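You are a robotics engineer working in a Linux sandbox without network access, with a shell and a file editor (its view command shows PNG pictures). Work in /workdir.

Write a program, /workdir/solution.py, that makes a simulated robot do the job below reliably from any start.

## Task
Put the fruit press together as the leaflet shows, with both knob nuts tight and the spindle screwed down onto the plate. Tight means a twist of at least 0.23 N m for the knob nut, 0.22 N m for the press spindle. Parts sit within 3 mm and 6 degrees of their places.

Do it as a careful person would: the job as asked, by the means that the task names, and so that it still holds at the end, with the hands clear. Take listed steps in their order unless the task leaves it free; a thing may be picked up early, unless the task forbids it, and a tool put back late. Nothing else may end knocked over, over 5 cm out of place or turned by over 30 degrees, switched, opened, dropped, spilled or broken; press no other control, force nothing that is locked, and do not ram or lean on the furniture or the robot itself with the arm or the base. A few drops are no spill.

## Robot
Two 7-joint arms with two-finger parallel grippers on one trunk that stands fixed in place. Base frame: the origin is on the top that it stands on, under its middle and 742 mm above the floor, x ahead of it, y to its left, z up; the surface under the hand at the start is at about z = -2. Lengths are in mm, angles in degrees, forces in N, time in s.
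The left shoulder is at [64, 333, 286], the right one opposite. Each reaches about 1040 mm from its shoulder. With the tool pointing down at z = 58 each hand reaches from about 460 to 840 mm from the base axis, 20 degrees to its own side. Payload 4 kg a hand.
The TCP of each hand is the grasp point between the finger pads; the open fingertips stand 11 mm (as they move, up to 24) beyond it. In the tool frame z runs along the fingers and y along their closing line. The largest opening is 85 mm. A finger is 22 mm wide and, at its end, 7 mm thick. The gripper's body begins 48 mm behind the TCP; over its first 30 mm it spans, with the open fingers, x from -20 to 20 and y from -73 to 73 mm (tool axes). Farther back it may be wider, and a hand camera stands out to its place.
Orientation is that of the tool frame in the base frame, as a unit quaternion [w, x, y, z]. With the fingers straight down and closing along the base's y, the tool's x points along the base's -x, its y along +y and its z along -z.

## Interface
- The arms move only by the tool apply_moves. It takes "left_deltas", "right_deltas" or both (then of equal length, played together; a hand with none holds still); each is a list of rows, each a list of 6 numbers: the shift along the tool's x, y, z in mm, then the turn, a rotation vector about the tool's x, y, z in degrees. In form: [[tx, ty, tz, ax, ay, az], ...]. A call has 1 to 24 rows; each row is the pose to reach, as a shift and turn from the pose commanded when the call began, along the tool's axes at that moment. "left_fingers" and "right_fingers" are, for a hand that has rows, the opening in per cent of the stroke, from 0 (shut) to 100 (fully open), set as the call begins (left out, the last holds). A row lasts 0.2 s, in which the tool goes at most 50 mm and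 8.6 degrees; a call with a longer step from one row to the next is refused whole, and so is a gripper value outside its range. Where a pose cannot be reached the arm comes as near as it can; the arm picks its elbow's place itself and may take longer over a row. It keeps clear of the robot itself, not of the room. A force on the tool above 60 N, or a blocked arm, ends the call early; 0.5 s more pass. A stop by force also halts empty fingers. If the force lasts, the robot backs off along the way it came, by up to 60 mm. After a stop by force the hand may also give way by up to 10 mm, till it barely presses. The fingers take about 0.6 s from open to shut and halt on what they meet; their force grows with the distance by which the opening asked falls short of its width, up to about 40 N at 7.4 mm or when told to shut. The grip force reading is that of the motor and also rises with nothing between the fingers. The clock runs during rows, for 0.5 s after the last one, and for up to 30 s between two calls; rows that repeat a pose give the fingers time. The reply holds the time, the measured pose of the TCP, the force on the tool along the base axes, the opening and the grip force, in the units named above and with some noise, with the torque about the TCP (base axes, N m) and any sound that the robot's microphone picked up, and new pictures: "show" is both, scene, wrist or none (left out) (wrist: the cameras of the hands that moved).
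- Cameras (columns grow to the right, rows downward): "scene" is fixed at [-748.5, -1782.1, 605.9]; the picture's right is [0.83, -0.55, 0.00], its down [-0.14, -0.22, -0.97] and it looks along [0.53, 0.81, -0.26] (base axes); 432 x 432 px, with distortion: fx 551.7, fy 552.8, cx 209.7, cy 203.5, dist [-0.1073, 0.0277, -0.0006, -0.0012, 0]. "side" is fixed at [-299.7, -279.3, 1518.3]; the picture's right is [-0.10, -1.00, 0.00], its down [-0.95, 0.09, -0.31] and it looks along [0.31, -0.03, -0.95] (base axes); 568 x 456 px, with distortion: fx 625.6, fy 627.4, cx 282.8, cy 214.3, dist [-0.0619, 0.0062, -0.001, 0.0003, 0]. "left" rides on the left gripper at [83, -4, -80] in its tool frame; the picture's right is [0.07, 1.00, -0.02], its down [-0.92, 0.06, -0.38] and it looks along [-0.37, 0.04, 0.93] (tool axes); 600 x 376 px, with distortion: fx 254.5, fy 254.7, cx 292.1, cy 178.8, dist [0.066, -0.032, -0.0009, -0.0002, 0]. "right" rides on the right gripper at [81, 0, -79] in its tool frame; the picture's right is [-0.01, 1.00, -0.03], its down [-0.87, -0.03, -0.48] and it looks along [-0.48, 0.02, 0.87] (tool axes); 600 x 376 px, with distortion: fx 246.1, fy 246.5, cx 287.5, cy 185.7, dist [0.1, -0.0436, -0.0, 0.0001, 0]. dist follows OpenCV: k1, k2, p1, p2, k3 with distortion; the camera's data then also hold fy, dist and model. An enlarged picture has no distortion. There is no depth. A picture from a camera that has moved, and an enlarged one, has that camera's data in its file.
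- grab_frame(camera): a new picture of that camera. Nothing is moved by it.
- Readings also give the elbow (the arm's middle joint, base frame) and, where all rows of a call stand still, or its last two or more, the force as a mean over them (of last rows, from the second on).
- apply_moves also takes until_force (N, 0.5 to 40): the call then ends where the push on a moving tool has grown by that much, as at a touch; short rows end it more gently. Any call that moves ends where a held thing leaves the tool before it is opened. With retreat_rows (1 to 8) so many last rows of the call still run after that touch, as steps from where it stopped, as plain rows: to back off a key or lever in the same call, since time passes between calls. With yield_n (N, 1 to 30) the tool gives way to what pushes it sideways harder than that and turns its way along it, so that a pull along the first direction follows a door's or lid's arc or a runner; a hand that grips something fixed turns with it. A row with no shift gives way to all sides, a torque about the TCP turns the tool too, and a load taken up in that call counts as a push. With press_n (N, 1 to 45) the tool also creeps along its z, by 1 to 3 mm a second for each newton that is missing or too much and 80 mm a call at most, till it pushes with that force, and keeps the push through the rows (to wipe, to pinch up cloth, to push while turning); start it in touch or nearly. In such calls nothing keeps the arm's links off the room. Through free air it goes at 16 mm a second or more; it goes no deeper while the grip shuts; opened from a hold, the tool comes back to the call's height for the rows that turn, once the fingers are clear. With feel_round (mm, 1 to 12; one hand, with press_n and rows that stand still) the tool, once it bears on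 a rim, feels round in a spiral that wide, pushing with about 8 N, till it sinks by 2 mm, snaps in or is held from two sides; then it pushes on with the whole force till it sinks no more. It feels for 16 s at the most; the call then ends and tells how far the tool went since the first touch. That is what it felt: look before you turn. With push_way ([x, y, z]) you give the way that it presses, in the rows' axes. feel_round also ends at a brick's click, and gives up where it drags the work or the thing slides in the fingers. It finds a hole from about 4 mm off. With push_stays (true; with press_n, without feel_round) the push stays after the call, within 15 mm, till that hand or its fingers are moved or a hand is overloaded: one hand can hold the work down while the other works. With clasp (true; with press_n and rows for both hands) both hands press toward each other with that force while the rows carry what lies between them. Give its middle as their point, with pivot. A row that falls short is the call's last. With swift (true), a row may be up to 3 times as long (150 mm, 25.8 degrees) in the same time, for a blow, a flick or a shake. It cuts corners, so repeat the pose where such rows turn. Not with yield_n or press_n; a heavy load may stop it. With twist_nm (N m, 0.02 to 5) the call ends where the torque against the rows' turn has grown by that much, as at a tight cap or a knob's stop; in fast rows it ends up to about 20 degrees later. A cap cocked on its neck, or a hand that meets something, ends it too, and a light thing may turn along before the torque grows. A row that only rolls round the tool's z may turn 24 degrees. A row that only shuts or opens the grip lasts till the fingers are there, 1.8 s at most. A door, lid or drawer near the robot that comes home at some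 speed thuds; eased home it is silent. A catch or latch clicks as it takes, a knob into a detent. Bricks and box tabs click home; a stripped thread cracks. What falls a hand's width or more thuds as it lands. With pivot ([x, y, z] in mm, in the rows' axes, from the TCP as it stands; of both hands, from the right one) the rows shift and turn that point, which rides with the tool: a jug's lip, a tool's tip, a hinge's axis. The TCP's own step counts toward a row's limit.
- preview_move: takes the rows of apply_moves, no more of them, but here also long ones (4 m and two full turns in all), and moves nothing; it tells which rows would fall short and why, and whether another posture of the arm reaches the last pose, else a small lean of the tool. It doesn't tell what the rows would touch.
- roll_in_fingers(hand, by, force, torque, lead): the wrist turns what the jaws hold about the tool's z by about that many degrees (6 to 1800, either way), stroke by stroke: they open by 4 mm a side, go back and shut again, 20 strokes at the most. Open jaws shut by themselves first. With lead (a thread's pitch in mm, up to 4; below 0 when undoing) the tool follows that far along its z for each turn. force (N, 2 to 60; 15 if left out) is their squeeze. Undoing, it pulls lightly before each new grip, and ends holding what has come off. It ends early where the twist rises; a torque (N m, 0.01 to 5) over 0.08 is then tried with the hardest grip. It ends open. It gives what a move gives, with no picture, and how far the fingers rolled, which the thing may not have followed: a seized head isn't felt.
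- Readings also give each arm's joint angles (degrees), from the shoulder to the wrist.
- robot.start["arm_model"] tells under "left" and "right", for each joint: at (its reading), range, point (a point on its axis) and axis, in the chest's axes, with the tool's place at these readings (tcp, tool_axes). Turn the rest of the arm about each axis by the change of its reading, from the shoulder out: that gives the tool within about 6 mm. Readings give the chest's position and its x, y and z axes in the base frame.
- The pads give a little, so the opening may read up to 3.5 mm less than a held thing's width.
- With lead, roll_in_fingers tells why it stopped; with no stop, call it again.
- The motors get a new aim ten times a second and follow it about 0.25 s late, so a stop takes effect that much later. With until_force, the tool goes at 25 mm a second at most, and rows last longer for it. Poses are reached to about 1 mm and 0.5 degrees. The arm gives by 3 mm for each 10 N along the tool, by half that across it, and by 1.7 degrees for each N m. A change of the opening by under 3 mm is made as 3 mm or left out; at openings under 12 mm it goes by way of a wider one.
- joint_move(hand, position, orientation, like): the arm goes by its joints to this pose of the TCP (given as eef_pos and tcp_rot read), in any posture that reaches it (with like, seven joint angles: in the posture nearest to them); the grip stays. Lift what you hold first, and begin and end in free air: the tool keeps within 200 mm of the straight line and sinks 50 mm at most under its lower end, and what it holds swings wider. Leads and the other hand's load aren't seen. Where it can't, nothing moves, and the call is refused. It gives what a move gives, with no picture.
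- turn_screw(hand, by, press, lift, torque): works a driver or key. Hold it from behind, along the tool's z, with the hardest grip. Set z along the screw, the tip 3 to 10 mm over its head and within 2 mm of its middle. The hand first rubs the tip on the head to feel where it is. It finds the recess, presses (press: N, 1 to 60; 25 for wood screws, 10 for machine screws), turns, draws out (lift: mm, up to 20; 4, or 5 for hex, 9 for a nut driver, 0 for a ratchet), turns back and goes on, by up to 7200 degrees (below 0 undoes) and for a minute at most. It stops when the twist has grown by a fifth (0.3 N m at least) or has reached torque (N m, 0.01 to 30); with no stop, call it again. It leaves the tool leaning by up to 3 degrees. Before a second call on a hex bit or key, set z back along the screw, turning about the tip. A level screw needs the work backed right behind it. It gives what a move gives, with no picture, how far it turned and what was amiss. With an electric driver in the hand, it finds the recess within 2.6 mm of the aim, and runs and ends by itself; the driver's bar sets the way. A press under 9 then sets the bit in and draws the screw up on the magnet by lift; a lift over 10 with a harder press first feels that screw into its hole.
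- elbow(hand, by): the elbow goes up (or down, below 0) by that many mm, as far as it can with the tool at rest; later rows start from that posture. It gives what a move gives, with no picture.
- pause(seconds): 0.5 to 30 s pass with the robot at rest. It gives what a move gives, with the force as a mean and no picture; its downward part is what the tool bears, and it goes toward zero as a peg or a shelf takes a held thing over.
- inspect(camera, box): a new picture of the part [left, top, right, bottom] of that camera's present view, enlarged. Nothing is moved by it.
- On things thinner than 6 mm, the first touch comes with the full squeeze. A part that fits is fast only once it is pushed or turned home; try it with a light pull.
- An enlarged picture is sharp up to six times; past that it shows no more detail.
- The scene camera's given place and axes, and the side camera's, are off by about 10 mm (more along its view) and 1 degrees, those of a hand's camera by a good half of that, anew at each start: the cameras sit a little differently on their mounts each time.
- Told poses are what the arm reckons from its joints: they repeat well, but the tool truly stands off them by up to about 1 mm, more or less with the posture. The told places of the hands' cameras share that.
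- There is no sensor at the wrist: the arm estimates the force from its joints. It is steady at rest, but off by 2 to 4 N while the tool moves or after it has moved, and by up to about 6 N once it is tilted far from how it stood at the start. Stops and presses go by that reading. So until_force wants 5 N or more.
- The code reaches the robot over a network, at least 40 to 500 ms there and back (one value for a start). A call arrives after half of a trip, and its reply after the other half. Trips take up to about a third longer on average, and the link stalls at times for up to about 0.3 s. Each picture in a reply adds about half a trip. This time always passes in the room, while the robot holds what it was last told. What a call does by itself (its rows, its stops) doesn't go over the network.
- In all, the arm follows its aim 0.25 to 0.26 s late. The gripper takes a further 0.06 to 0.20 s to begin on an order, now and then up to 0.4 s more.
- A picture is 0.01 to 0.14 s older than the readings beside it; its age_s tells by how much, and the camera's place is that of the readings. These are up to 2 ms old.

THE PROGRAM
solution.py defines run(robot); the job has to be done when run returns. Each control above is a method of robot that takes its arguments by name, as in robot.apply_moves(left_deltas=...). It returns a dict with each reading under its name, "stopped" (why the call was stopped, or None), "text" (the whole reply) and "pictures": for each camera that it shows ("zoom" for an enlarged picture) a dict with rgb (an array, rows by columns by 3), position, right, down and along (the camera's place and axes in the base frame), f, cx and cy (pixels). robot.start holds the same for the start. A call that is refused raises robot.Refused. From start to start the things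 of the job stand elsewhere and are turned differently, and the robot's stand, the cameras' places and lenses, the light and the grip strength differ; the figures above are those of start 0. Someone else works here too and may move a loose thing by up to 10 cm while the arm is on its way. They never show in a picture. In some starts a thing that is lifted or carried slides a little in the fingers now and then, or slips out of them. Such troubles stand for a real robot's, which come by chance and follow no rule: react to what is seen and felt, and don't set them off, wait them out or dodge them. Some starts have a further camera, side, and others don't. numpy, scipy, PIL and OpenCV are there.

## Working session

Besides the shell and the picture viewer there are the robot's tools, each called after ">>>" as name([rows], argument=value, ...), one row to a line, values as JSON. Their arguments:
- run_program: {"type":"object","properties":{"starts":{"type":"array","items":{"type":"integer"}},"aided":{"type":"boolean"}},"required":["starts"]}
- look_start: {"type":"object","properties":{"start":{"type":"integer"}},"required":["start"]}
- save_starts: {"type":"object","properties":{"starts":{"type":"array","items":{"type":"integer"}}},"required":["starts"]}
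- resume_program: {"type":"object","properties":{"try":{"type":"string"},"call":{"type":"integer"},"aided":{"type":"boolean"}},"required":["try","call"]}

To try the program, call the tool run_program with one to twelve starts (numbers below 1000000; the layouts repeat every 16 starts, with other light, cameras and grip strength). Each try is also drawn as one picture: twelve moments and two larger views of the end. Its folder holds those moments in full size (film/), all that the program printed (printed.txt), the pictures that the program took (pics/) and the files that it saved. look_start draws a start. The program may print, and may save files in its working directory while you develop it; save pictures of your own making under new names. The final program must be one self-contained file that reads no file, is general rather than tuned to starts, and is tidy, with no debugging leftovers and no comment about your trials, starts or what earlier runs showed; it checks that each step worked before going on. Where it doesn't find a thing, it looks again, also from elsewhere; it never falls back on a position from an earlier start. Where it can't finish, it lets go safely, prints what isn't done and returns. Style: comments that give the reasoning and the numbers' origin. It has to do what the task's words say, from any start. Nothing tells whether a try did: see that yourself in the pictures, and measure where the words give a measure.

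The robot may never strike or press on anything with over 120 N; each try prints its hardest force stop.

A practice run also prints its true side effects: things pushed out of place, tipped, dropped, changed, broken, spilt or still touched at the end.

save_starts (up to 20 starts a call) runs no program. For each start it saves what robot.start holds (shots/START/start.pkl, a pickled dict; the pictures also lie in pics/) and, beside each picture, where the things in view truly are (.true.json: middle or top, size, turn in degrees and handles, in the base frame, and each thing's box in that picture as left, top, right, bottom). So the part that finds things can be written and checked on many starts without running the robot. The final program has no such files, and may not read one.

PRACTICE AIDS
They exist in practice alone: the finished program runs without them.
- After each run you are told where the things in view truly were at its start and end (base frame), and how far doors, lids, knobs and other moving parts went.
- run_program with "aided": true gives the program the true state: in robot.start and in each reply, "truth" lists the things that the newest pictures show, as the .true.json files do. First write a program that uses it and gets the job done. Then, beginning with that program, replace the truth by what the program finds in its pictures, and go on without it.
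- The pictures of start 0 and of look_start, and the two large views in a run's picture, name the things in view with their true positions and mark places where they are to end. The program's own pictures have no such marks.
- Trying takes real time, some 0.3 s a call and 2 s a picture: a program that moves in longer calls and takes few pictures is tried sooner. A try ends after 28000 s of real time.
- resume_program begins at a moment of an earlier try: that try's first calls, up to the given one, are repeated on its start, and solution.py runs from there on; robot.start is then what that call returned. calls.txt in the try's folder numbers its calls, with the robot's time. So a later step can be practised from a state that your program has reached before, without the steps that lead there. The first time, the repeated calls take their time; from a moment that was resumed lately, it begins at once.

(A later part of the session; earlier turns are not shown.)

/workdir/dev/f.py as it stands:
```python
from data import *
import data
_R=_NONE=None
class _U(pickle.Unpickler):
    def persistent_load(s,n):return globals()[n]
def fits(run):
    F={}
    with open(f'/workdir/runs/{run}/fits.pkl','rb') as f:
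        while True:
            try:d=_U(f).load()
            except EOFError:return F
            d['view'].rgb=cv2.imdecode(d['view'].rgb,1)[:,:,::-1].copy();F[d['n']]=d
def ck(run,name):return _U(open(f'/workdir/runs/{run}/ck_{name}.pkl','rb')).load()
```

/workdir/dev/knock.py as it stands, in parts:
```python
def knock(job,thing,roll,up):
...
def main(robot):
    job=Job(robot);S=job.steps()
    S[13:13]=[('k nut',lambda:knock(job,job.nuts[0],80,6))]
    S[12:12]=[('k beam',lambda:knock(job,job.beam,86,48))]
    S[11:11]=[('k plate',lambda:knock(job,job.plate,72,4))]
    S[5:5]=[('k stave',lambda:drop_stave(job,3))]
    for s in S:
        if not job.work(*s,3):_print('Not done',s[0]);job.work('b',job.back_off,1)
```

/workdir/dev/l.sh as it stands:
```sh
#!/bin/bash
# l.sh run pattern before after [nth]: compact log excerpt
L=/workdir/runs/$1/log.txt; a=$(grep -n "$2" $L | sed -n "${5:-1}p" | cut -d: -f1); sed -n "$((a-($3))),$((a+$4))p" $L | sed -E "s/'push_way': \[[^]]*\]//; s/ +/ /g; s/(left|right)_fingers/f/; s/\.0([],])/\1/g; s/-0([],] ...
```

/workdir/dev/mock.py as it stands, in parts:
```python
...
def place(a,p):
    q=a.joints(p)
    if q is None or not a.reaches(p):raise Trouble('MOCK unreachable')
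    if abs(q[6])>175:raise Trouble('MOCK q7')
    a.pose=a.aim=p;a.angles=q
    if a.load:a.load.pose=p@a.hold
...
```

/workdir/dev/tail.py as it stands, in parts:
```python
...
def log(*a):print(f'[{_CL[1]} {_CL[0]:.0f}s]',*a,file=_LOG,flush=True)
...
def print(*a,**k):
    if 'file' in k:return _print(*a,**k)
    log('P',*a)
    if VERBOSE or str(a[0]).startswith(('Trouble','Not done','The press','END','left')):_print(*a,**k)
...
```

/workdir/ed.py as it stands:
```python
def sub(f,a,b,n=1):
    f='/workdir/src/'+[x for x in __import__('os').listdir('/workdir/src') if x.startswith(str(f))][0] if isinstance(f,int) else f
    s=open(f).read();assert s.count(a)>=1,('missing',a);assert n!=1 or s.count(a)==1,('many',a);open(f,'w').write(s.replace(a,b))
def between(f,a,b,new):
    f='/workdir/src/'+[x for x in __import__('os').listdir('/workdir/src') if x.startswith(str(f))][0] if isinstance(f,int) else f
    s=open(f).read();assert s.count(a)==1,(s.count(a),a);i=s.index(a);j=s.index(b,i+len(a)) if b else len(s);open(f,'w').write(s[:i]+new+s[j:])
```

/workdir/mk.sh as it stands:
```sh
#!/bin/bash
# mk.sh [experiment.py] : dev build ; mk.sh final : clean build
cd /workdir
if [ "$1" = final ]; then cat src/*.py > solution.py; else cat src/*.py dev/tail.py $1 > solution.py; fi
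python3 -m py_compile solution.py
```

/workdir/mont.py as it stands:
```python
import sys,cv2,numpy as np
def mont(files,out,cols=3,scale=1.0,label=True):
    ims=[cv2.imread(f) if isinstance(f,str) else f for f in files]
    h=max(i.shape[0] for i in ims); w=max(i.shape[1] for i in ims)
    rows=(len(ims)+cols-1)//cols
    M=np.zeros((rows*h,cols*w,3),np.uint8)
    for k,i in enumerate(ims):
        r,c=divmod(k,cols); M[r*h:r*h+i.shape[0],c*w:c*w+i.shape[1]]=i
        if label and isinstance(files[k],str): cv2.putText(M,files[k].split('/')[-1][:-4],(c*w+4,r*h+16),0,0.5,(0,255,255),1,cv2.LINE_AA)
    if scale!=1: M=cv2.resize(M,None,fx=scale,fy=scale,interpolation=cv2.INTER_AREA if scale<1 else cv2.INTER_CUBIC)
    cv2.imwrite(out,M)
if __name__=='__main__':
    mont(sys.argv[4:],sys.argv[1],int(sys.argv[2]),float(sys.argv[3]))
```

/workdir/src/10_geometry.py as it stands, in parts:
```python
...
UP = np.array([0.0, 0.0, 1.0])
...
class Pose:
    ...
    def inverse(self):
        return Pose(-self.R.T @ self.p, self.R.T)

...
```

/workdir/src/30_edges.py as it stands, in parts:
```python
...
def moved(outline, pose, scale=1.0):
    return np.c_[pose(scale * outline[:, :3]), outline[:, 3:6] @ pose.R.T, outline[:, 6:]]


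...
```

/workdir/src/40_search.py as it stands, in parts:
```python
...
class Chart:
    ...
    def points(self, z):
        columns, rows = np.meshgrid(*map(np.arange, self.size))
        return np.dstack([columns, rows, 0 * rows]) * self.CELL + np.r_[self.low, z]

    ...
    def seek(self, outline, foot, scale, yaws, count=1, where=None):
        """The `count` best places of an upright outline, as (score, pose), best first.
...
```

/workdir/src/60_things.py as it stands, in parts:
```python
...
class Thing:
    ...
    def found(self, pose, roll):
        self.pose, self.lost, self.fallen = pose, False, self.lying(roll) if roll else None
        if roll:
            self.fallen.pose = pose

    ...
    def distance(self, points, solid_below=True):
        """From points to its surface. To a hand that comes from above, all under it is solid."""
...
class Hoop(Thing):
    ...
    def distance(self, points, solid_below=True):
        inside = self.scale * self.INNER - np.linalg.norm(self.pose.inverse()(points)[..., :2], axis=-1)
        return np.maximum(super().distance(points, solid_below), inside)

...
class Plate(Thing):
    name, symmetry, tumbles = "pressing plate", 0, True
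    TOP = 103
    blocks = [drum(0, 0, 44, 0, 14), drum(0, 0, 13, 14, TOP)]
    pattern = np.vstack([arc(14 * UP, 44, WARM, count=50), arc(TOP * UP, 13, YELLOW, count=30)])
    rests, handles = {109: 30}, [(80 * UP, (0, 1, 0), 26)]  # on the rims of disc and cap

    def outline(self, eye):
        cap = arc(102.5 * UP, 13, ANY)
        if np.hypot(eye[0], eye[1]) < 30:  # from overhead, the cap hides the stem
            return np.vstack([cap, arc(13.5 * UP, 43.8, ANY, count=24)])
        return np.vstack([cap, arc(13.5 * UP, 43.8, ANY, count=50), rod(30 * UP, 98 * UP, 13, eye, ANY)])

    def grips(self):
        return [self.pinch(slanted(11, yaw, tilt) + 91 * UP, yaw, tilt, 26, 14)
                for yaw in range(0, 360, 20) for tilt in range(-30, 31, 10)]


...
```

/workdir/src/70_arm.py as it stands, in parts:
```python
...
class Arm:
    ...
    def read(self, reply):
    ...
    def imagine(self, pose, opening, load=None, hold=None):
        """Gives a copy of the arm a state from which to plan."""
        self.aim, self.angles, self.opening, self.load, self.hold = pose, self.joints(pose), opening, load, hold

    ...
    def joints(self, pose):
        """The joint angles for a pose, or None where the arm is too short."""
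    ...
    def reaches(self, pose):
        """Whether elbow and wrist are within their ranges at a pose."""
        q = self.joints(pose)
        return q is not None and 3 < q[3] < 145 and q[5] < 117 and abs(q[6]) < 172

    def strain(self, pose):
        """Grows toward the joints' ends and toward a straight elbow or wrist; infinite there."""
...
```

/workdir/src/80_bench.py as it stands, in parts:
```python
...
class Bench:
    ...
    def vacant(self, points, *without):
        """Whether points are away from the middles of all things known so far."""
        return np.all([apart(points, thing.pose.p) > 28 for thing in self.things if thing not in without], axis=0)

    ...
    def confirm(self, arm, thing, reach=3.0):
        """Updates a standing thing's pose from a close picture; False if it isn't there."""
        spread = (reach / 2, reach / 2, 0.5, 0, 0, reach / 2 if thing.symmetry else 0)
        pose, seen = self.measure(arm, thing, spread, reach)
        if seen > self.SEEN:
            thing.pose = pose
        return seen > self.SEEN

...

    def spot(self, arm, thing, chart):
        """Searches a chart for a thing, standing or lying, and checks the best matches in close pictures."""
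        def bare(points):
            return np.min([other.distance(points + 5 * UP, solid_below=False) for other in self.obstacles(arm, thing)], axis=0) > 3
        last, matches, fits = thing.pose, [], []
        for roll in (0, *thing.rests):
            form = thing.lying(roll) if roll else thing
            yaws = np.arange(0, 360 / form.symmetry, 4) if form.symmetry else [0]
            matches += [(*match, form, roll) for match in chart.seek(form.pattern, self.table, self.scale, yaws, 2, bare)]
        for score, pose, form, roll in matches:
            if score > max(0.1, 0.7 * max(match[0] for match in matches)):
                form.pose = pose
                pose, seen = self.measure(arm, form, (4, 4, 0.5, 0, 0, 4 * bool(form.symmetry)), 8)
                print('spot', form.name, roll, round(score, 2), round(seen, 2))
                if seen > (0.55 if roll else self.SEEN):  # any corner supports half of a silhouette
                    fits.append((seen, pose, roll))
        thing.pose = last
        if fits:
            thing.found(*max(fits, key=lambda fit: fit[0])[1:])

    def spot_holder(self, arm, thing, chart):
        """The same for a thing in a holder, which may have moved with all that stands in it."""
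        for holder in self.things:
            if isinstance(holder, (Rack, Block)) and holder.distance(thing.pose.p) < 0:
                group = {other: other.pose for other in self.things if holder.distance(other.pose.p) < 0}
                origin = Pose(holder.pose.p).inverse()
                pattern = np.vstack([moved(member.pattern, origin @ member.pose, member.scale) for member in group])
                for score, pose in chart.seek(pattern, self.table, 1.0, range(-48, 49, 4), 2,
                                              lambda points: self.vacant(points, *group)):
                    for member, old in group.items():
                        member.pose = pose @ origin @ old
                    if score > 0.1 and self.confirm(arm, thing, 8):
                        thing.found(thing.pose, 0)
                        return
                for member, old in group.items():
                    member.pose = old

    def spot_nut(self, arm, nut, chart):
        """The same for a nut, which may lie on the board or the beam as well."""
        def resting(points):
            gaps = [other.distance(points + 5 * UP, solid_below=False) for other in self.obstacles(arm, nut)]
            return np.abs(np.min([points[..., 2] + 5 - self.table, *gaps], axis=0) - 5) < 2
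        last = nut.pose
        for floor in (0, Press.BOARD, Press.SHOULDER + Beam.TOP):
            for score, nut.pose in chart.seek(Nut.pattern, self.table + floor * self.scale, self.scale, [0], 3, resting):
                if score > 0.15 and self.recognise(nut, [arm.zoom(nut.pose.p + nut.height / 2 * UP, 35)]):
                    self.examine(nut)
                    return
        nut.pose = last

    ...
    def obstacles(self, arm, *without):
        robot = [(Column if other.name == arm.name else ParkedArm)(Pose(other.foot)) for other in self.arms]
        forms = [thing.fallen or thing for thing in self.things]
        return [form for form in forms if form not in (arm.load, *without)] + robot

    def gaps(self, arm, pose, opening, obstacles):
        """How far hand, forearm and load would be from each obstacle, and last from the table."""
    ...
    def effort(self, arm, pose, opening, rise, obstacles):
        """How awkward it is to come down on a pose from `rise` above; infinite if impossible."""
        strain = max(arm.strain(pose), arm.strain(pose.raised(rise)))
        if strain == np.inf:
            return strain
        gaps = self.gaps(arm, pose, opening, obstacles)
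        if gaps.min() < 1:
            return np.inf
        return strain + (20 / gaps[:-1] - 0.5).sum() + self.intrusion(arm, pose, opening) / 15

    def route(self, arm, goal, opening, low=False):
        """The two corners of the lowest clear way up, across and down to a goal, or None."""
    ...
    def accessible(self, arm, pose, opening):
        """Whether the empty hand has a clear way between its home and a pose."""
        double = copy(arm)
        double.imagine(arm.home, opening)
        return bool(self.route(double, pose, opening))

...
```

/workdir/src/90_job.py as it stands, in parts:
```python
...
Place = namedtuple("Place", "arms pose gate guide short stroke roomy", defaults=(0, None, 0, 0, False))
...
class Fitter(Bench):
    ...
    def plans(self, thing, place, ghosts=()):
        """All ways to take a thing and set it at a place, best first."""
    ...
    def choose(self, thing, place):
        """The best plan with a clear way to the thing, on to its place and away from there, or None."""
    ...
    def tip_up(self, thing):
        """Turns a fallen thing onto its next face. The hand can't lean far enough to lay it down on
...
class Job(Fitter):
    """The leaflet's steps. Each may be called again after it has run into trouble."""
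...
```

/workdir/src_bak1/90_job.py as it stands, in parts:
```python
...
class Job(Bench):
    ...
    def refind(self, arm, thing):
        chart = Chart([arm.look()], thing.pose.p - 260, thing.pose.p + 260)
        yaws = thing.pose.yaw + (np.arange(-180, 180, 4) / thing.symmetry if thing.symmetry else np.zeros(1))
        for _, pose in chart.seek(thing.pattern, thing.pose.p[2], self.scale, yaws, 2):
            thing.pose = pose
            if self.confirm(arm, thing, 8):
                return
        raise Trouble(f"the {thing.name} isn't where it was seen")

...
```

```bash
cd /workdir && grep "^\[134[678] \|^\[135[23] " runs/075_start52/log.txt | sed -E 's/ +/ /g' | cut -c1-200; cat > dev/t1.py <<'E'
from f import *
job=ck('075_start52','b');arm=[a for a in job.arms if a.name=='right'][0];print(arm.aim.p,arm.angles,arm.joints(arm.aim),[a.parked for a in job.arms])
d=fits('075_start52')[515];pose=d['view'].tool;arm.imagine(pose,85);print(arm.angles,job.accessible(arm,pose,85),bool(job.route(arm,arm.home,85)),job.gaps(arm,pose,85,job.obstacles(arm)).round())
print(job.inner.min(0),job.inner.max(0))
E
cd dev && timeout 300 python3 t1.py
```

```text
[1346 3021s] apply r (3, [30.7, -32.2, 8.2, 0.0, 0.0, 0.0]) -> [223.5, -227.6, 261.0] F [-2.6, -0.6, -2.4] Tz 0.12 op 85.1 0.0 q3 3.9 q7 -135.2 ['stops so far: 1']
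[1347 3033s] joint r -> [-6.1, -168.5, 260.7] F [-0.6, -1.2, -2.6] Tz -0.12 op 85.1 0.1 q3 -0.1 q7 80.9 ['stops so far: 1']
[1348 3035s] apply r (9, [99.1, 5.6, 26.6, 0.0, 0.0, 0.0]) {'right_fingers': 100.0} -> [-100.8, -128.6, 261.0] F [-0.4, -1.8, -2.3] Tz -0.04 op 85.1 0.1 q3 -21.4 q7 60.3 ['stops so far: 1']
[1352 3044s] joint r -> [-161.8, -118.0, 268.2] F [-0.1, -0.3, -1.0] Tz 0.06 op 85.1 0.1 q3 -8.4 q7 143.5 ['stops so far: 1']
[1353 3045s] apply r (2, [0.0, 0.0, 0.0, 0.0, 0.0, 0.0]) {'right_fingers': 100.0} -> [-161.7, -118.0, 268.3] F [-0.2, -0.3, -1.0] Tz 0.05 op 85.1 0.1 q3 -8.4 q7 143.5 ['stops so far: 1']
[-161.85 -118.58  408.25] [125.3  -0.9 -10.4  88.8  -0.3  91.9 144.3] [136.38  -1.04  -0.    89.03  -0.    92.01 143.62] [False, True]
[136.27   2.63  -0.   111.51  -0.01  65.74 143.71] True True [37. 40. 40. 40. 40. 40. 40. 40. 40. 40. 40. 40. 40. 40. 40. 40. 40. 40. 40. 40. 40. 40. 40.]
[-160.   -878.     -1.44] [624.   234.    -1.44]
```

```bash
cd /workdir && cat > e.py <<'E'
from ed import *
between(80,'''                pattern = np.vstack([moved(member.pattern''','''                    for member, old in group.items():
                        member.pose = pose''','''                pattern = np.vstack([moved(member.pattern[member.pattern[:, 2] * member.scale <= member.height],
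                                           origin @ member.pose, member.scale) for member in group])
                matches = chart.seek(pattern, self.table, 1.0, range(-48, 49, 4), 2, lambda points: self.vacant(points, *group))
                for pose in [origin.inverse()] + [pose for score, pose in matches if score > 0.1]:
''')
sub(80,"if score > 0.1 and self.confirm(arm, thing, 8):","if self.confirm(arm, thing, 8):")
sub(60,"[(80 * UP, (0, 1, 0), 26)]","[(z * UP, (0, 1, 0), 26) for z in (50, 80)]")
sub(70,'''        q = self.joints(pose)
        if q is None:
            return np.inf
        room''','''        q = self.joints(pose)
        if q is None or pose.lean < 115:  # a hand that is nearly level brings the forearm down among the things
            return np.inf
        room''')
E
python3 e.py; grep -n "strain(" src/*.py | cut -c1-140; cat > dev/t1.py <<'E'
from f import *
import re
L=open('/workdir/runs/075_start53/log.txt').read().split('no grip would stand')[0].split('STEP the plate')[-1];print(re.findall(r'spot.*',L));F=fits('075_start53');d=max((F[int(n)] for n in re.findall(r'fit (\d+)',L)),key=lambda d:d['seen'])
job=ck('075_start53','plate');t=job.plate;t.found(d['pose'],109);print(len(job.plans(t.fallen,Place(job.arms,t.fallen.pose))),d['n'])
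def carry(s,thing,place):print('ok',place.pose.p,bool(s.choose(thing,place)))
Job.carry=carry;job.tip_up(t)
E
cd dev && timeout 500 python3 t1.py 2>&1 | tail -4
```

```text
src/70_arm.py:73:    def strain(self, pose):
src/80_bench.py:335:        strain = max(arm.strain(pose), arm.strain(pose.raised(rise)))
src/80_bench.py:353:                if arm.strain(higher) < max(2.5, arm.strain(pose) + 0.1):
src/90_job.py:92:            if arm.strain(stop) < np.inf and self.gaps(arm, stop, arm.opening, self.obstacles(arm)).min() > 35:
src/90_job.py:317:            if arm.aim.p[2] < 350 and arm.strain(higher) < np.inf:
['spot pressing plate 109 0.41 0.7']
10 152
ok [ 507.75 -326.     49.42] True
```

```bash
cd /workdir && cat > e.py <<'E'
from ed import *
sub(70,"if q is None or pose.lean < 115:  # a hand that is nearly level brings the forearm down among the things","if q is None:")
sub(80,'''        if strain == np.inf:
            return strain
''','''        if strain == np.inf or pose.lean < 115:  # a hand that is nearly level brings the arm down among the things
            return np.inf
''')
between(80,'''    def spot(self, arm''','''        last, matches, fits''','''    def clearance(self, points, *without):
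        """How far it is to the next thing from 5 mm above these points."""
        others = self.obstacles(self.arms[0], *without)
        return np.min([other.distance(points + 5 * UP, solid_below=False) for other in others], axis=0)

    def spot(self, arm, thing, chart):
        """Searches a chart for a thing, standing or lying, and checks the best matches in close pictures."""
''')
sub(80,'''self.scale, yaws, 2, bare)]''','''self.scale, yaws, 2,
                                                                     lambda points: self.clearance(points, thing) > 3)]''')
sub(80,'''range(-48, 49, 4), 2, lambda points: self.vacant(points, *group))''','''range(-48, 49, 4), 2, lambda points: self.clearance(points, *group) > 30)''')
between(80,'''            gaps = [other.distance(points + 5''','''        last = nut.pose''','''            return np.abs(np.minimum(points[..., 2] + 5 - self.table, self.clearance(points, nut)) - 5) < 2
''')
E
python3 e.py; ./mk.sh; python3 mont.py v/a.png 3 0.5 runs/075_start5[03]/film/*0[789]*.png 2>/dev/null; grep -h "P spot\|P nut" runs/075_start5[01]/log.txt runs/075_start49/log.txt | awk '$NF>0.42 && $4=="spot"' | cut -d' ' -f4- | tr '\n' ';'
```

```text
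spot stave 90 0.56 0.88;spot stave -90 0.55 0.5;spot pressing plate 109 0.37 0.88;spot pressing plate 0 0.56 0.75;spot cross beam 90 0.34 0.62;spot cross beam 0 0.65 0.92;spot stave -90 0.55 0.54;spot stave 90 0.54 0.6;spot stave -90 0.55 0.82;spot pressing plate 109 0.34 0.62;spot pressing plate 0 0.52 0.69;spot cross beam 90 0.5 0.78;spot cross beam 90 0.57 0.87;spot cross beam 0 0.66 0.88;spot stave 90 0.55 0.58;spot stave -90 0.57 0.86;spot stave 90 0.52 0.51;spot stave -90 0.54 0.77;spot stave -90 0.25 0.43;spot pressing plate 109 0.42 0.59;spot pressing plate 0 0.55 0.72;spot cross beam 90 0.44 0.95;spot cross beam 90 0.59 0.92;spot cross beam 0 0.63 0.86;
```

```bash
cd /workdir && python3 - <<'E'
from ed import *
sub('dev/knock.py',"""    S[13:13]=[('k nut',lambda:knock(job,job.nuts[0],80,6))]
    S[12:12]=[('k beam',lambda:knock(job,job.beam,86,48))]
""","")
E
./mk.sh dev/knock.py
```

```text
(no output)
```

>>> run_program(starts=[55,56,57,58,59,60,61], aided=true)

```text
start 55: the program ran to its end; ended at 2080 s after 1044 calls; force stops 0; side effects: none; picture: runs/076_start55/film.png
truly, at the start (base frame, mm): stave ring middle [352.0, 54.0, 9.0], turned -104.0 degrees; stave middle [177.0, -310.0, 58.0], turned 141.0 degrees; stave middle [214.0, -340.0, 58.0], turned 141.0 degrees; stave middle [251.0, -370.0, 58.0], turned 141.0 degrees; stave middle [287.0, -400.0, 58.0], turned 141.0 degrees; stave middle [214.0, -264.0, 58.0], turned -39.0 degrees; stave middle [251.0, -294.0, 58.0], turned -39.0 degrees; stave middle [288.0, -324.0, 58.0], turned -39.0 degrees; stave middle [325.0, -353.0, 58.0], turned -39.0 degrees; iron hoop middle [323.0, -559.0, 9.0], turned -64.0 degrees; pressing plate middle [318.0, 266.0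, 47.0], turned -96.0 degrees; cross beam middle [126.0, -34.0, 13.0], turned -69.0 degrees; knob nut middle [136.0, 201.0, 7.0], turned -50.0 degrees; knob nut middle [188.0, 212.0, 7.0], turned -121.0 degrees; press spindle middle [441.0, -430.0, 49.0], turned -33.0 degrees; spindle block middle [441.0, -430.0, 18.0], turned -113.0 degrees
truly, at the end (base frame, mm): stave ring middle [395.0, -155.0, 34.0], turned -80.0 degrees; stave middle [394.0, -208.0, 83.0], turned -170.0 degrees; stave middle [436.0, -148.0, 83.0], turned -81.0 degrees; stave middle [333.0, -165.0, 83.0], turned 100.0 degrees; stave middle [427.0, -187.0, 83.0], turned -126.0 degrees; stave middle [376.0, -105.0, 83.0], turned 11.0 degrees; stave middle [354.0, -199.0, 83.0], turned 145.0 degrees; stave middle [415.0, -114.0, 83.0], turned -36.0 degrees; stave middle [342.0, -127.0, 83.0], turned 55.0 degrees; iron hoop middle [385.0, -156.0, 119.0], turned 12.0 degrees; pressing plate middle [385.0, -157.0, 93.0], turned -9.0 degrees; cross beam middle [386.0, -157.0, 173.0], turned -80.0 degrees; knob nut middle [368.0, -61.0, 189.0], turned 43.0 degrees; knob nut middle [401.0, -254.0, 189.0], turned -49.0 degrees; press spindle middle [386.0, -157.0, 188.0], turned 28.0 degrees; leaflet middle [633.0, -95.0, 136.0], turned -79.0 degrees
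knocked pressing plate [([284.0, 122.0, 25.0], 109)]
END ring:1.1/0 stave8:2.0/0 hoop:1.7/0 plate:1.2/0 beam:1.0/0 nut2:1.1/0 spindle:1.1/0

start 56: the program ran to its end; ended at 1854 s after 1051 calls; force stops 0; side effects: none; picture: runs/076_start56/film.png
truly, at the start (base frame, mm): stave ring middle [322.0, 58.0, 3.0], turned -86.0 degrees; stave middle [230.0, -349.0, 51.0], turned 84.0 degrees; stave middle [225.0, -395.0, 51.0], turned 84.0 degrees; stave middle [221.0, -441.0, 51.0], turned 80.0 degrees; stave middle [216.0, -487.0, 51.0], turned 84.0 degrees; stave middle [288.0, -355.0, 51.0], turned -96.0 degrees; stave middle [283.0, -401.0, 51.0], turned -96.0 degrees; stave middle [278.0, -447.0, 51.0], turned -96.0 degrees; stave middle [274.0, -493.0, 51.0], turned -96.0 degrees; iron hoop middle [414.0, -638.0, 3.0], turned -47.0 degrees; pressing plate middle [336.0, 247.0, 40.0], turned -30.0 degrees; cross beam middle [108.0, 28.0, 7.0], turned -80.0 degrees; knob nut middle [214.0, 224.0, 1.0], turned -53.0 degrees; knob nut middle [301.0, 355.0, 1.0], turned -95.0 degrees; press spindle middle [409.0, -445.0, 42.0], turned 148.0 degrees; spindle block middle [409.0, -445.0, 12.0], turned -89.0 degrees
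truly, at the end (base frame, mm): stave ring middle [365.0, -159.0, 27.0], turned -82.0 degrees; stave middle [348.0, -110.0, 76.0], turned 7.0 degrees; stave middle [405.0, -154.0, 76.0], turned -81.0 degrees; stave middle [324.0, -202.0, 76.0], turned 143.0 degrees; stave middle [362.0, -211.0, 76.0], turned -172.0 degrees; stave middle [396.0, -191.0, 76.0], turned -126.0 degrees; stave middle [386.0, -120.0, 76.0], turned -37.0 degrees; stave middle [305.0, -168.0, 76.0], turned 98.0 degrees; stave middle [314.0, -130.0, 76.0], turned 52.0 degrees; iron hoop middle [355.0, -161.0, 110.0], turned 22.0 degrees; pressing plate middle [354.0, -161.0, 85.0], turned 58.0 degrees; cross beam middle [355.0, -160.0, 162.0], turned -82.0 degrees; knob nut middle [342.0, -66.0, 178.0], turned -178.0 degrees; knob nut middle [368.0, -254.0, 178.0], turned 132.0 degrees; press spindle middle [355.0, -160.0, 178.0], turned 37.0 degrees; leaflet middle [613.0, -226.0, 126.0], turned -97.0 degrees
knocked pressing plate [([266.0, 41.0, 19.0], 109)]
END ring:0.5/0 stave8:1.5/0 hoop:1.0/0 plate:1.6/0 beam:0.4/0 nut2:0.6/0 spindle:1.1/0

start 57: the program ran to its end; ended at 1989 s after 1016 calls; force stops 0; side effects: none; picture: runs/076_start57/film.png
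truly, at the start (base frame, mm): stave ring middle [379.0, 36.0, 3.0], turned -91.0 degrees; stave middle [176.0, -386.0, 53.0], turned 125.0 degrees; stave middle [204.0, -426.0, 53.0], turned 125.0 degrees; stave middle [233.0, -466.0, 53.0], turned 125.0 degrees; stave middle [261.0, -506.0, 53.0], turned 125.0 degrees; stave middle [226.0, -351.0, 53.0], turned -55.0 degrees; stave middle [254.0, -391.0, 53.0], turned -55.0 degrees; stave middle [282.0, -431.0, 53.0], turned -55.0 degrees; stave middle [310.0, -471.0, 53.0], turned -55.0 degrees; iron hoop middle [329.0, -674.0, 2.0], turned -105.0 degrees; pressing plate middle [377.0, -381.0, 42.0], turned -69.0 degrees; cross beam middle [198.0, 20.0, 7.0], turned -88.0 degrees; knob nut middle [96.0, 177.0, 0.0], turned -120.0 degrees; knob nut middle [225.0, 289.0, 0.0], turned -86.0 degrees; press spindle middle [463.0, 188.0, 44.0], turned -138.0 degrees; leaflet middle [617.0, -234.0, 123.0], turned -95.0 degrees
truly, at the end (base frame, mm): stave ring middle [373.0, -186.0, 28.0], turned -89.0 degrees; stave middle [363.0, -240.0, 79.0], turned -179.0 degrees; stave middle [416.0, -185.0, 79.0], turned -88.0 degrees; stave middle [308.0, -188.0, 79.0], turned 91.0 degrees; stave middle [400.0, -224.0, 79.0], turned -134.0 degrees; stave middle [325.0, -225.0, 79.0], turned 136.0 degrees; stave middle [399.0, -148.0, 79.0], turned -44.0 degrees; stave middle [323.0, -150.0, 79.0], turned 46.0 degrees; stave middle [360.0, -133.0, 79.0], turned 1.0 degrees; iron hoop middle [362.0, -186.0, 115.0], turned -23.0 degrees; pressing plate middle [362.0, -186.0, 89.0], turned 172.0 degrees; cross beam middle [363.0, -186.0, 171.0], turned -89.0 degrees; knob nut middle [360.0, -86.0, 188.0], turned 172.0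 degrees; knob nut middle [364.0, -287.0, 188.0], turned -148.0 degrees; press spindle middle [363.0, -186.0, 187.0], turned -120.0 degrees; leaflet middle [617.0, -234.0, 123.0], turned -95.0 degrees
knocked pressing plate [([452.0, 30.0, 20.0], 109)]
END ring:1.1/0 stave8:1.2/0 hoop:1.2/0 plate:1.2/0 beam:1.7/0 nut2:0.9/0 spindle:1.7/0

start 58: the program ran to its end; ended at 1975 s after 1030 calls; force stops 0; side effects: none; picture: runs/076_start58/film.png
truly, at the start (base frame, mm): stave ring middle [293.0, 86.0, 2.0], turned -84.0 degrees; stave middle [179.0, -367.0, 50.0], turned 101.0 degrees; stave middle [188.0, -413.0, 50.0], turned 101.0 degrees; stave middle [197.0, -459.0, 50.0], turned 101.0 degrees; stave middle [206.0, -505.0, 50.0], turned 101.0 degrees; stave middle [237.0, -356.0, 50.0], turned -82.0 degrees; stave middle [245.0, -402.0, 50.0], turned -79.0 degrees; stave middle [254.0, -448.0, 50.0], turned -79.0 degrees; stave middle [263.0, -494.0, 50.0], turned -79.0 degrees; iron hoop middle [474.0, -624.0, 1.0], turned -103.0 degrees; pressing plate middle [478.0, -325.0, 39.0], turned -67.0 degrees; cross beam middle [120.0, -21.0, 6.0], turned -96.0 degrees; knob nut middle [162.0, 224.0, -1.0], turned -103.0 degrees; knob nut middle [74.0, 185.0, -1.0], turned -109.0 degrees; press spindle middle [313.0, 264.0, 41.0], turned -52.0 degrees; leaflet middle [604.0, 14.0, 119.0], turned -91.0 degrees
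truly, at the end (base frame, mm): stave ring middle [366.0, -143.0, 26.0], turned -79.0 degrees; stave middle [365.0, -195.0, 75.0], turned -170.0 degrees; stave middle [406.0, -135.0, 75.0], turned -79.0 degrees; stave middle [305.0, -154.0, 75.0], turned 100.0 degrees; stave middle [398.0, -174.0, 75.0], turned -124.0 degrees; stave middle [346.0, -94.0, 75.0], turned 11.0 degrees; stave middle [327.0, -187.0, 75.0], turned 146.0 degrees; stave middle [384.0, -102.0, 75.0], turned -34.0 degrees; stave middle [314.0, -117.0, 75.0], turned 56.0 degrees; iron hoop middle [355.0, -144.0, 110.0], turned -29.0 degrees; pressing plate middle [356.0, -145.0, 85.0], turned 18.0 degrees; cross beam middle [355.0, -145.0, 163.0], turned -79.0 degrees; knob nut middle [373.0, -240.0, 179.0], turned 56.0 degrees; knob nut middle [338.0, -50.0, 179.0], turned 86.0 degrees; press spindle middle [355.0, -145.0, 178.0], turned 65.0 degrees; leaflet middle [604.0, 14.0, 119.0], turned -91.0 degrees
knocked pressing plate [([330.0, -552.0, 18.0], 109)]
END ring:0.6/0 stave8:1.9/1 hoop:0.9/1 plate:0.7/0 beam:0.5/0 nut2:0.6/0 spindle:0.5/0

start 59: the program ran to its end; ended at 2451 s after 1200 calls; force stops 0; side effects: none; picture: runs/076_start59/film.png
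truly, at the start (base frame, mm): stave ring middle [232.0, -472.0, 5.0], turned -61.0 degrees; stave middle [191.0, -167.0, 53.0], turned 102.0 degrees; stave middle [200.0, -212.0, 53.0], turned 102.0 degrees; stave middle [209.0, -257.0, 53.0], turned 102.0 degrees; stave middle [219.0, -303.0, 53.0], turned 102.0 degrees; stave middle [247.0, -155.0, 53.0], turned -78.0 degrees; stave middle [257.0, -200.0, 53.0], turned -78.0 degrees; stave middle [266.0, -246.0, 53.0], turned -78.0 degrees; stave middle [276.0, -291.0, 53.0], turned -78.0 degrees; iron hoop middle [411.0, 219.0, 4.0], turned -39.0 degrees; pressing plate middle [364.0, 338.0, 42.0], turned -100.0 degrees; cross beam middle [127.0, 122.0, 9.0], turned -77.0 degrees; knob nut middle [167.0, 274.0, 2.0], turned -90.0 degrees; press spindle middle [437.0, -336.0, 44.0], turned 177.0 degrees; leaflet middle [602.0, -152.0, 130.0], turned -83.0 degrees; spindle block middle [437.0, -336.0, 14.0], turned -101.0 degrees
truly, at the end (base frame, mm): stave ring middle [371.0, -58.0, 29.0], turned -80.0 degrees; stave middle [320.0, -30.0, 78.0], turned 54.0 degrees; stave middle [332.0, -101.0, 78.0], turned 145.0 degrees; stave middle [310.0, -68.0, 78.0], turned 99.0 degrees; stave middle [352.0, -9.0, 78.0], turned 9.0 degrees; stave middle [369.0, -110.0, 78.0], turned -170.0 degrees; stave middle [412.0, -51.0, 78.0], turned -80.0 degrees; stave middle [403.0, -88.0, 78.0], turned -124.0 degrees; stave middle [390.0, -18.0, 78.0], turned -35.0 degrees; iron hoop middle [361.0, -59.0, 112.0], turned -51.0 degrees; pressing plate middle [362.0, -59.0, 87.0], turned 111.0 degrees; cross beam middle [361.0, -59.0, 165.0], turned -81.0 degrees; knob nut middle [377.0, -153.0, 180.0], turned -20.0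 degrees; knob nut middle [345.0, 35.0, 180.0], turned 88.0 degrees; press spindle middle [361.0, -59.0, 180.0], turned 23.0 degrees; leaflet middle [602.0, -152.0, 130.0], turned -83.0 degrees
Trouble with stave 3: the stave doesn't go in
knocked pressing plate [([281.0, 143.0, 21.0], 109)]
END ring:0.8/0 stave8:1.5/0 hoop:0.8/0 plate:1.3/0 beam:1.1/0 nut2:0.5/0 spindle:1.2/0

start 60: the program ran to its end; ended at 1930 s after 1066 calls; force stops 0; side effects: none; picture: runs/076_start60/film.png
truly, at the start (base frame, mm): stave ring middle [268.0, 15.0, 9.0], turned -57.0 degrees; stave middle [236.0, -441.0, 59.0], turned 120.0 degrees; stave middle [260.0, -482.0, 59.0], turned 116.0 degrees; stave middle [283.0, -524.0, 59.0], turned 123.0 degrees; stave middle [307.0, -566.0, 59.0], turned 120.0 degrees; stave middle [288.0, -411.0, 59.0], turned -60.0 degrees; stave middle [312.0, -453.0, 59.0], turned -60.0 degrees; stave middle [336.0, -494.0, 59.0], turned -60.0 degrees; stave middle [359.0, -536.0, 59.0], turned -60.0 degrees; iron hoop middle [497.0, -674.0, 9.0], turned -78.0 degrees; pressing plate middle [142.0, 160.0, 48.0], turned -35.0 degrees; cross beam middle [111.0, -226.0, 13.0], turned -52.0 degrees; knob nut middle [90.0, 95.0, 7.0], turned -35.0 degrees; knob nut middle [-29.0, 94.0, 7.0], turned -90.0 degrees; press spindle middle [600.0, -340.0, 50.0], turned 79.0 degrees; stave rack middle [298.0, -488.0, 9.0], turned -60.0 degrees
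truly, at the end (base frame, mm): stave ring middle [378.0, -183.0, 34.0], turned -54.0 degrees; stave middle [362.0, -241.0, 85.0], turned 171.0 degrees; stave middle [327.0, -221.0, 85.0], turned 126.0 degrees; stave middle [422.0, -197.0, 85.0], turned -98.0 degrees; stave middle [401.0, -232.0, 85.0], turned -143.0 degrees; stave middle [412.0, -158.0, 85.0], turned -54.0 degrees; stave middle [378.0, -137.0, 85.0], turned -9.0 degrees; stave middle [317.0, -181.0, 85.0], turned 81.0 degrees; stave middle [338.0, -147.0, 85.0], turned 37.0 degrees; iron hoop middle [368.0, -189.0, 120.0], turned -18.0 degrees; pressing plate middle [370.0, -190.0, 95.0], turned -92.0 degrees; cross beam middle [370.0, -190.0, 175.0], turned 126.0 degrees; knob nut middle [429.0, -269.0, 191.0], turned -106.0 degrees; knob nut middle [311.0, -110.0, 191.0], turned -155.0 degrees; press spindle middle [370.0, -190.0, 191.0], turned -60.0 degrees; leaflet middle [556.0, 89.0, 136.0], turned -51.0 degrees
knocked pressing plate [([419.0, -509.0, 26.0], 109)]
END ring:0.4/0 stave8:1.4/0 hoop:1.8/0 plate:0.9/0 beam:0.7/0 nut2:0.5/0 spindle:1.3/0

start 61: the program ran to its end; ended at 2024 s after 1039 calls; force stops 0; side effects: none; picture: runs/076_start61/film.png
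truly, at the start (base frame, mm): stave ring middle [611.0, 359.0, 8.0], turned -158.0 degrees; stave middle [151.0, 300.0, 57.0], turned 70.0 degrees; stave middle [135.0, 256.0, 57.0], turned 70.0 degrees; stave middle [119.0, 211.0, 57.0], turned 70.0 degrees; stave middle [103.0, 167.0, 57.0], turned 73.0 degrees; stave middle [206.0, 280.0, 57.0], turned -110.0 degrees; stave middle [190.0, 236.0, 57.0], turned -110.0 degrees; stave middle [174.0, 191.0, 57.0], turned -110.0 degrees; stave middle [158.0, 147.0, 57.0], turned -110.0 degrees; iron hoop middle [116.0, -191.0, 8.0], turned -171.0 degrees; pressing plate middle [679.0, 495.0, 46.0], turned -103.0 degrees; cross beam middle [405.0, 526.0, 12.0], turned -143.0 degrees; knob nut middle [591.0, 575.0, 6.0], turned -139.0 degrees; knob nut middle [582.0, 687.0, 6.0], turned -178.0 degrees; press spindle middle [314.0, 67.0, 48.0], turned -64.0 degrees; spindle block middle [314.0, 67.0, 17.0], turned -166.0 degrees
truly, at the end (base frame, mm): stave ring middle [430.0, 193.0, 33.0], turned -130.0 degrees; stave middle [456.0, 238.0, 82.0], turned -41.0 degrees; stave middle [462.0, 166.0, 82.0], turned -131.0 degrees; stave middle [370.0, 195.0, 82.0], turned 95.0 degrees; stave middle [382.0, 233.0, 82.0], turned 49.0 degrees; stave middle [388.0, 160.0, 82.0], turned 140.0 degrees; stave middle [426.0, 147.0, 82.0], turned -176.0 degrees; stave middle [474.0, 203.0, 82.0], turned -85.0 degrees; stave middle [418.0, 251.0, 82.0], turned 5.0 degrees; iron hoop middle [422.0, 200.0, 117.0], turned 10.0 degrees; pressing plate middle [423.0, 199.0, 92.0], turned -77.0 degrees; cross beam middle [423.0, 199.0, 171.0], turned -131.0 degrees; knob nut middle [359.0, 125.0, 187.0], turned 45.0 degrees; knob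 nut middle [485.0, 273.0, 187.0], turned 10.0 degrees; press spindle middle [423.0, 199.0, 187.0], turned -17.0 degrees; spindle block middle [314.0, 67.0, 17.0], turned -166.0 degrees
Trouble with stave 3: the stave has to be looked for
knocked pressing plate [([445.0, 479.0, 25.0], 109)]
END ring:1.7/0 stave8:2.3/0 hoop:2.4/0 plate:1.9/0 beam:1.8/0 nut2:2.1/0 spindle:0.9/0
```

```bash
cd /workdir && sed -n '/STEP stave 3/,/Trouble/p' runs/076_start59/log.txt | grep "TAKE\|fit\|until_force\|Trouble" | sed -E 's/ +/ /g; s/ [0-9]+s\]/]/; s/ q3.* q7 [-0-9.]+//; s/, /,/g' | cut -c1-175 | head -34; echo; dev/l.sh 076_start61 "has to be looked" 6 14
```

```text
[150] TAKE stave [ 244.65 -154.7 -2.73] right cost 6.4 grip [ 0.93 0. 107.82] yaw 0 tilt 0
[154] fit 40 stave 0.99 149 x [-0.23 -0.51 0.05 0. 0. -0.56] at [ 244.54 -155.25 -2.68] yaw 11.4 lean 0.0 TRUE-fit [-0.4,-0.3,1.0] tilt 0
[155] apply r (8,[-0.2,0.5,32.0,0.0,0.0,0.6]) {'until_force': 12} -> [245.5,-154.8,143.2] F [0.1,0.9,3.7] Tz -0.01 op 42.1 0.1 
[156] fit 41 stave 0.97 148 x [-0.07 -0.24 -0.01 0. 0. 0.05] at [ 244.52 -155.49 -2.69] yaw 11.5 lean 0.0 TRUE-fit [-0.4,-0.1,1.0] tilt 0
[157] apply r (9,[-0.1,0.2,38.0,0.0,0.0,-0.1]) {'until_force': 12} -> [245.2,-155.3,104.9] F [-0.6,1.1,2.8] Tz -0.01 op 42.1 0.1 
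[160] fit 42 stave HELD 0.71 173 x [-0.05 0.28 0.67 0.07 0.76 -0. ] at [ 243.99 -155.52 57.79] yaw 11.5 lean 0.5 TRUE-fit [0.6,-0.1,-0.4] tilt 0
[161] fit 43 stave HELD 0.74 173 x [-0.49 0.14 0.25 0.1 0.63 0.01] at [ 243.79 -155.66 57.37] yaw 11.5 lean 0.4 (27 guesses) TRUE-fit [0.9,0.1,-0.0] tilt 0
[165] fit 44 stave HELD 0.71 138 x [-0.07 0.05 -0.64 0.16 -1.27 0.06] at [ 368.7 -109.75 63.94] yaw -80.3 lean 1.2 TRUE-fit [0.2,0.6,0.4] tilt 1
[166] fit 45 stave HELD 0.73 138 x [-1.39 0.01 3.15 0.14 1.18 0.01] at [ 368.56 -109.36 62.74] yaw -80.3 lean 1.7 (27 guesses) TRUE-fit [0.4,-0.3,1.5] tilt 1
[168] fit 46 stave ring 0.85 115 x [ 0.62 0.13 -0.16 0. 0. -0.25] at [360.92 -60.19 17.86] yaw 9.1 lean 0.0 TRUE-fit [0.0,0.6,0.5] tilt 0
[169] fit 47 stave HELD 0.73 119 x [-0.04 -0. -0.2 0.16 -1.02 0.03] at [ 368.42 -110.22 43.04] yaw -80.6 lean 1.2 TRUE-fit [-0.7,1.0,1.2] tilt 0
[170] fit 48 stave HELD 0.80 119 x [-0.68 -0.07 -0.73 0.15 1.69 0.02] at [ 368.31 -110.08 42.52] yaw -80.7 lean 1.5 (27 guesses) TRUE-fit [-0.5,0.6,1.8] tilt 0
[173] apply r (9,[0.3,-0.1,26.0,0.0,0.0,0.0]) {'until_force': 12} -> [368.4,-106.7,146.8] F [0.1,-0.3,3.5] Tz -0.11 op 31.6 87.8 stopped in row 5 (right hand): the force on th
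[175] fit 49 stave ring 0.85 116 x [ 0.04 0.2 -0.05 0. 0. 0.01] at [360.92 -59.99 17.81] yaw 9.1 lean 0.0 TRUE-fit [0.0,0.4,0.5] tilt 0
[176] fit 50 stave HELD 0.75 127 x [ 0.01 -0.36 -0.23 -0.1 -0.66 0.02] at [ 368.69 -109.93 42.81] yaw -80.9 lean 1.0 TRUE-fit [-0.1,0.9,0.5] tilt 1
[177] fit 51 stave HELD 0.62 127 x [ 0.02 -0.34 -0.24 -0.09 -0.67 0.02] at [ 368.72 -109.95 42.81] yaw -80.9 lean 1.0 (27 guesses) TRUE-fit [-0.1,1.9,0.5] tilt 1
[182] apply r (9,[0.8,-0.2,25.5,0.0,0.0,0.0]) {'until_force': 12} -> [369.1,-107.1,146.9] F [0.4,-0.9,2.4] Tz -0.01 op 31.6 87.9 stopped in row 5 (right hand): the force on th
[184] fit 52 stave ring 0.88 117 x [ 0.2 0.09 -0.02 0. 0. -0.01] at [361.1 -59.87 17.8 ] yaw 9.1 lean 0.0 TRUE-fit [-0.2,0.3,0.6] tilt 0
[185] fit 53 stave HELD 0.70 124 x [-0.06 0.32 -0.27 0.11 -1.6 0.08] at [ 369.87 -109.66 42.86] yaw -80.8 lean 1.5 TRUE-fit [-0.8,2.3,0.4] tilt 2
[186] fit 54 stave HELD 0.76 124 x [-0.4 0.32 -0.59 0.09 -1.72 0.06] at [ 369.81 -109.53 42.54] yaw -80.8 lean 1.6 (27 guesses) TRUE-fit [-0.7,2.1,1.7] tilt 2
[189] apply r (9,[1.1,-0.2,25.3,0.0,0.0,0.0]) {'until_force': 12} -> [367.8,-107.5,146.6] F [1.7,0.0,7.0] Tz 0.08 op 31.6 88.1 stopped in row 5 (right hand): the force on the 
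[191] fit 55 stave ring 0.89 121 x [-0.12 -0.16 0.14 0. 0. -0.02] at [361.01 -60.05 17.94] yaw 9.1 lean 0.0 TRUE-fit [-0.1,0.4,0.4] tilt 0
[192] fit 56 stave HELD 0.68 130 x [-0.05 -0.21 0.08 -0.1 1.39 -0.01] at [ 368.12 -104.77 43.43] yaw -81.3 lean 1.7 TRUE-fit [0.0,1.3,1.0] tilt 4
[193] fit 57 stave HELD 0.78 130 x [-1.51 -0.07 2.36 -0.19 1.24 -0.03] at [ 367.78 -102.62 46.03] yaw -81.3 lean 4.6 (27 guesses) TRUE-fit [-0.1,1.8,-1.3] tilt 4
[195] apply r (9,[1.8,-0.2,25.5,0.0,0.0,0.0]) {'until_force': 12} -> [369.3,-111.4,146.5] F [0.7,0.5,2.9] Tz 0.03 op 31.6 87.5 stopped in row 5 (right hand): the force on the 
[197] fit 58 stave ring 0.84 117 x [ 0.1 -0.05 0.02 0. 0. -0.01] at [361.12 -60.09 17.96] yaw 9.1 lean 0.0 TRUE-fit [-0.2,0.5,0.4] tilt 0
[198] fit 59 stave HELD 0.68 128 x [-0.08 0.08 -0.15 0.08 -0.9 0.06] at [ 370.1 -109.92 43.28] yaw -80.7 lean 1.5 TRUE-fit [-1.0,2.5,1.0] tilt 2
[199] fit 60 stave HELD 0.73 128 x [-0.73 0.09 -0.55 0.04 -1.13 0.03] at [ 370. -109.67 42.88] yaw -80.8 lean 1.8 (27 guesses) TRUE-fit [-0.9,2.0,1.4] tilt 2
[204] apply r (9,[1.2,-0.2,25.9,0.0,0.0,0.0]) {'until_force': 12} -> [370.3,-107.2,146.6] F [0.0,-0.7,1.6] Tz -0.02 op 31.6 87.2 stopped in row 5 (right hand): the force on th
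[206] fit 61 stave ring 0.87 119 x [ 0.09 -0.19 0.02 0. 0. 0.02] at [361.23 -60.26 17.97] yaw 9.1 lean 0.0 TRUE-fit [-0.3,0.6,0.4] tilt 0
[207] fit 62 stave HELD 0.69 122 x [ 0.06 0.24 -0.32 -0.01 -1.59 0.01] at [ 369.22 -110.22 42.88] yaw -81.1 lean 1.5 TRUE-fit [-1.4,2.7,1.4] tilt 3
[208] fit 63 stave HELD 0.78 122 x [ 0.54 0.26 0.09 -0.01 -1.42 0.03] at [ 369.27 -110.4 43.28] yaw -81.1 lean 1.3 (27 guesses) TRUE-fit [-1.5,3.1,1.0] tilt 3
[214] apply r (9,[1.6,-0.2,25.4,0.0,0.0,0.0]) {'until_force': 12} -> [367.8,-107.9,146.6] F [-0.8,-0.6,2.9] Tz -0.14 op 31.6 87.8 stopped in row 5 (right hand): the force on t
[216] fit 64 stave ring 0.87 124 x [-0.08 0.16 -0.07 0. 0. 0.03] at [361.13 -60.11 17.9 ] yaw 9.1 lean 0.0 TRUE-fit [-0.2,0.5,0.4] tilt 0

[135] STEP stave 3
[135] TAKE stave [207.83 276.78 2.7 ] left cost 12.2 grip [ 0.94 8.39 107.33] yaw 90 tilt -40
[136] l (4,[0,0,0,0,0,0]) {f: 24.0} -> [446.7,227.9,207] F [2.7,-0.9,-1.3] Tz -0.18 op 20.8 0.0 
[137] joint l -> [211.6,284.6,193.1] F [-3.3,0.6,-1.1] Tz 0.05 op 20.8 0.0 
[138] l (2,[8.3,0,9.9,0,0,0]) {f: 24.0} -> [211.7,284.3,180] F [-1.7,1.1,1.6] Tz 0.31 op 20.8 0.1 
[139] fit 39 stave 0.26 172 x [ 4.61 0.22 0.06 0. 0. -6.67] at [212.22 275.33 2.76] yaw -27.7 lean 0.0 TRUE-fit [-8.9,6.1,-1.5] tilt 0
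[139] P Trouble with stave 3: the stave has to be looked for
[140] l (4,[0,0,0,0,0,0]) {f: 33.9} -> [211.6,284.2,180] F [-1.7,1,1.6] Tz 0.29 op 28.8 0.0 
[141] l (13,[-45,0,-53.6,0,0,0]) -> [211.4,284.1,250.1] F [-2.4,0.8,-3.9] Tz -0.11 op 28.8 0.0 
[142] joint l -> [223.9,277.1,276.1] F [-1.6,-0.1,-0.6] Tz -0.29 op 28.8 0.1 
[143] l (2,[0,0,0,0,0,0]) {f: 100.0} -> [224,277.1,276.1] F [-1.6,-0.2,-0.8] Tz -0.29 op 85.2 0.1 
[145] fit 40 stave 0.93 147 x [-4.92 2.83 -0.06 0. 0. 1.57] at [204.25 281.19 2.64] yaw -19.4 lean 0.0 TRUE-fit [-1.1,-0.2,-1.4] tilt 0
[145] TAKE stave [204.25 281.19 2.64] left cost 16.2 grip [ 0.94 8.39 107.33] yaw 90 tilt -40
[146] l (4,[0,0,0,0,0,0]) {f: 24.0} -> [224,277.1,276.1] F [-1.6,-0.1,-0.6] Tz -0.27 op 20.8 0.0 
[147] joint l -> [207.6,288.4,192.9] F [-4.2,1.1,1.5] Tz 0.19 op 20.8 0.0 
[148] l (2,[8.3,0,9.9,0,0,0]) {f: 24.0} -> [207.7,288.4,180.3] F [-2.1,1.2,2.1] Tz 0.16 op 20.8 0.0 
[149] fit 41 stave 0.95 172 x [-0.31 1.08 -0.3 0. 0. -0.36] at [204.32 282.31 2.34] yaw -19.8 lean 0.0 TRUE-fit [-1.2,-1.3,-1.1] tilt 0
[150] l (8,[21.6,-0.3,24.1,0.2,0,0.3]) {until_force: 12} -> [208.1,289.6,147.2] F [-1,-0.3,1.1] Tz 0.15 op 20.8 0.0 
[151] fit 42 stave 0.80 168 x [ 0.11 -0.32 -0.59 0. 0. 0.14] at [204.32 281.97 1.74] yaw -19.6 lean 0.0 TRUE-fit [-1.2,-1,-0.5] tilt 0
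[152] l (9,[24.6,0.1,29.8,-0.1,0,-0.1]) {until_force: 12} -> [207.8,289.7,109.3] F [-3.8,1,2.1] Tz 0.47 op 20.8 0.0 
[153] l (4,[0,0,0,0,0,0]) {f: 0.0} -> [207.8,289.7,109.3] F [-3.6,1.1,2.2] Tz 0.48 op 10.0 44.4 
```

```bash
cd /workdir && sed -n 1,40p src/20_view.py && cat runs/076_start55/pics/005_left.json | head -c 600
```

```text
# ------------------------------------------------------------------------------ pictures

class View:
    """A hand camera's picture. `mount` is the correction to the camera's told pose."""

    def __init__(self, picture, mount, tool):
        self.rgb = np.asarray(picture["rgb"], np.uint8)
        axes = np.array([picture["right"], picture["down"], picture["along"]], float).T
        self.told = Pose(picture["position"], Rotation.from_matrix(axes).as_matrix())
        self.eye = self.told @ mount
        self.tool = tool
        self.f = np.array([picture["f"], picture.get("fy", picture["f"])], float)
        # cx and cy count from the picture's corner, array indices from a pixel's middle.
        self.centre = np.array([picture["cx"], picture["cy"]], float) - 0.5
        self.dist = np.array(picture.get("dist", np.zeros(5)), float)
        self.size = np.array(self.rgb.shape[1::-1])

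    def project(self, points):
        v = (np.asarray(points, float) - self.eye.p) @ self.eye.R
        n = v[..., :2] / np.maximum(v[..., 2:], 1.0)
        if self.dist.any():
            k1, k2, p1, p2, _ = self.dist
            x, y = np.clip(n[..., 0], -2, 2), np.clip(n[..., 1], -2, 2)
            r2 = np.minimum(x * x + y * y, 3.0)  # the polynomial folds back outside the picture
            n = n * (1 + k1 * r2 + k2 * r2 * r2)[..., None] + np.stack(
                [2 * p1 * x * y + p2 * (r2 + 2 * x * x), p1 * (r2 + 2 * y * y) + 2 * p2 * x * y], -1)
        return n * self.f + self.centre

    def contains(self, pixels, border=0.0):
        return ((pixels >= border) & (pixels <= self.size - 1 - border)).all(-1)

    def rays(self, pixels):
        """Unit directions of pixels, in the camera's own axes."""
        matrix = np.array([[self.f[0], 0, self.centre[0]], [0, self.f[1], self.centre[1]], [0, 0, 1]])
        flat = cv2.undistortPoints(np.reshape(pixels, (-1, 1, 2)).astype(float), matrix, self.dist)
        return unit(np.c_[flat[:, 0], np.ones(len(flat))])

    def colours(self, pixels):
        """The colours at a two-dimensional array of pixels."""
        return cv2.remap(self.rgb.astype(np.float32), pixels.astype(np.float32), None,cat: runs/076_start55/pics/005_left.json: No such file or directory
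```

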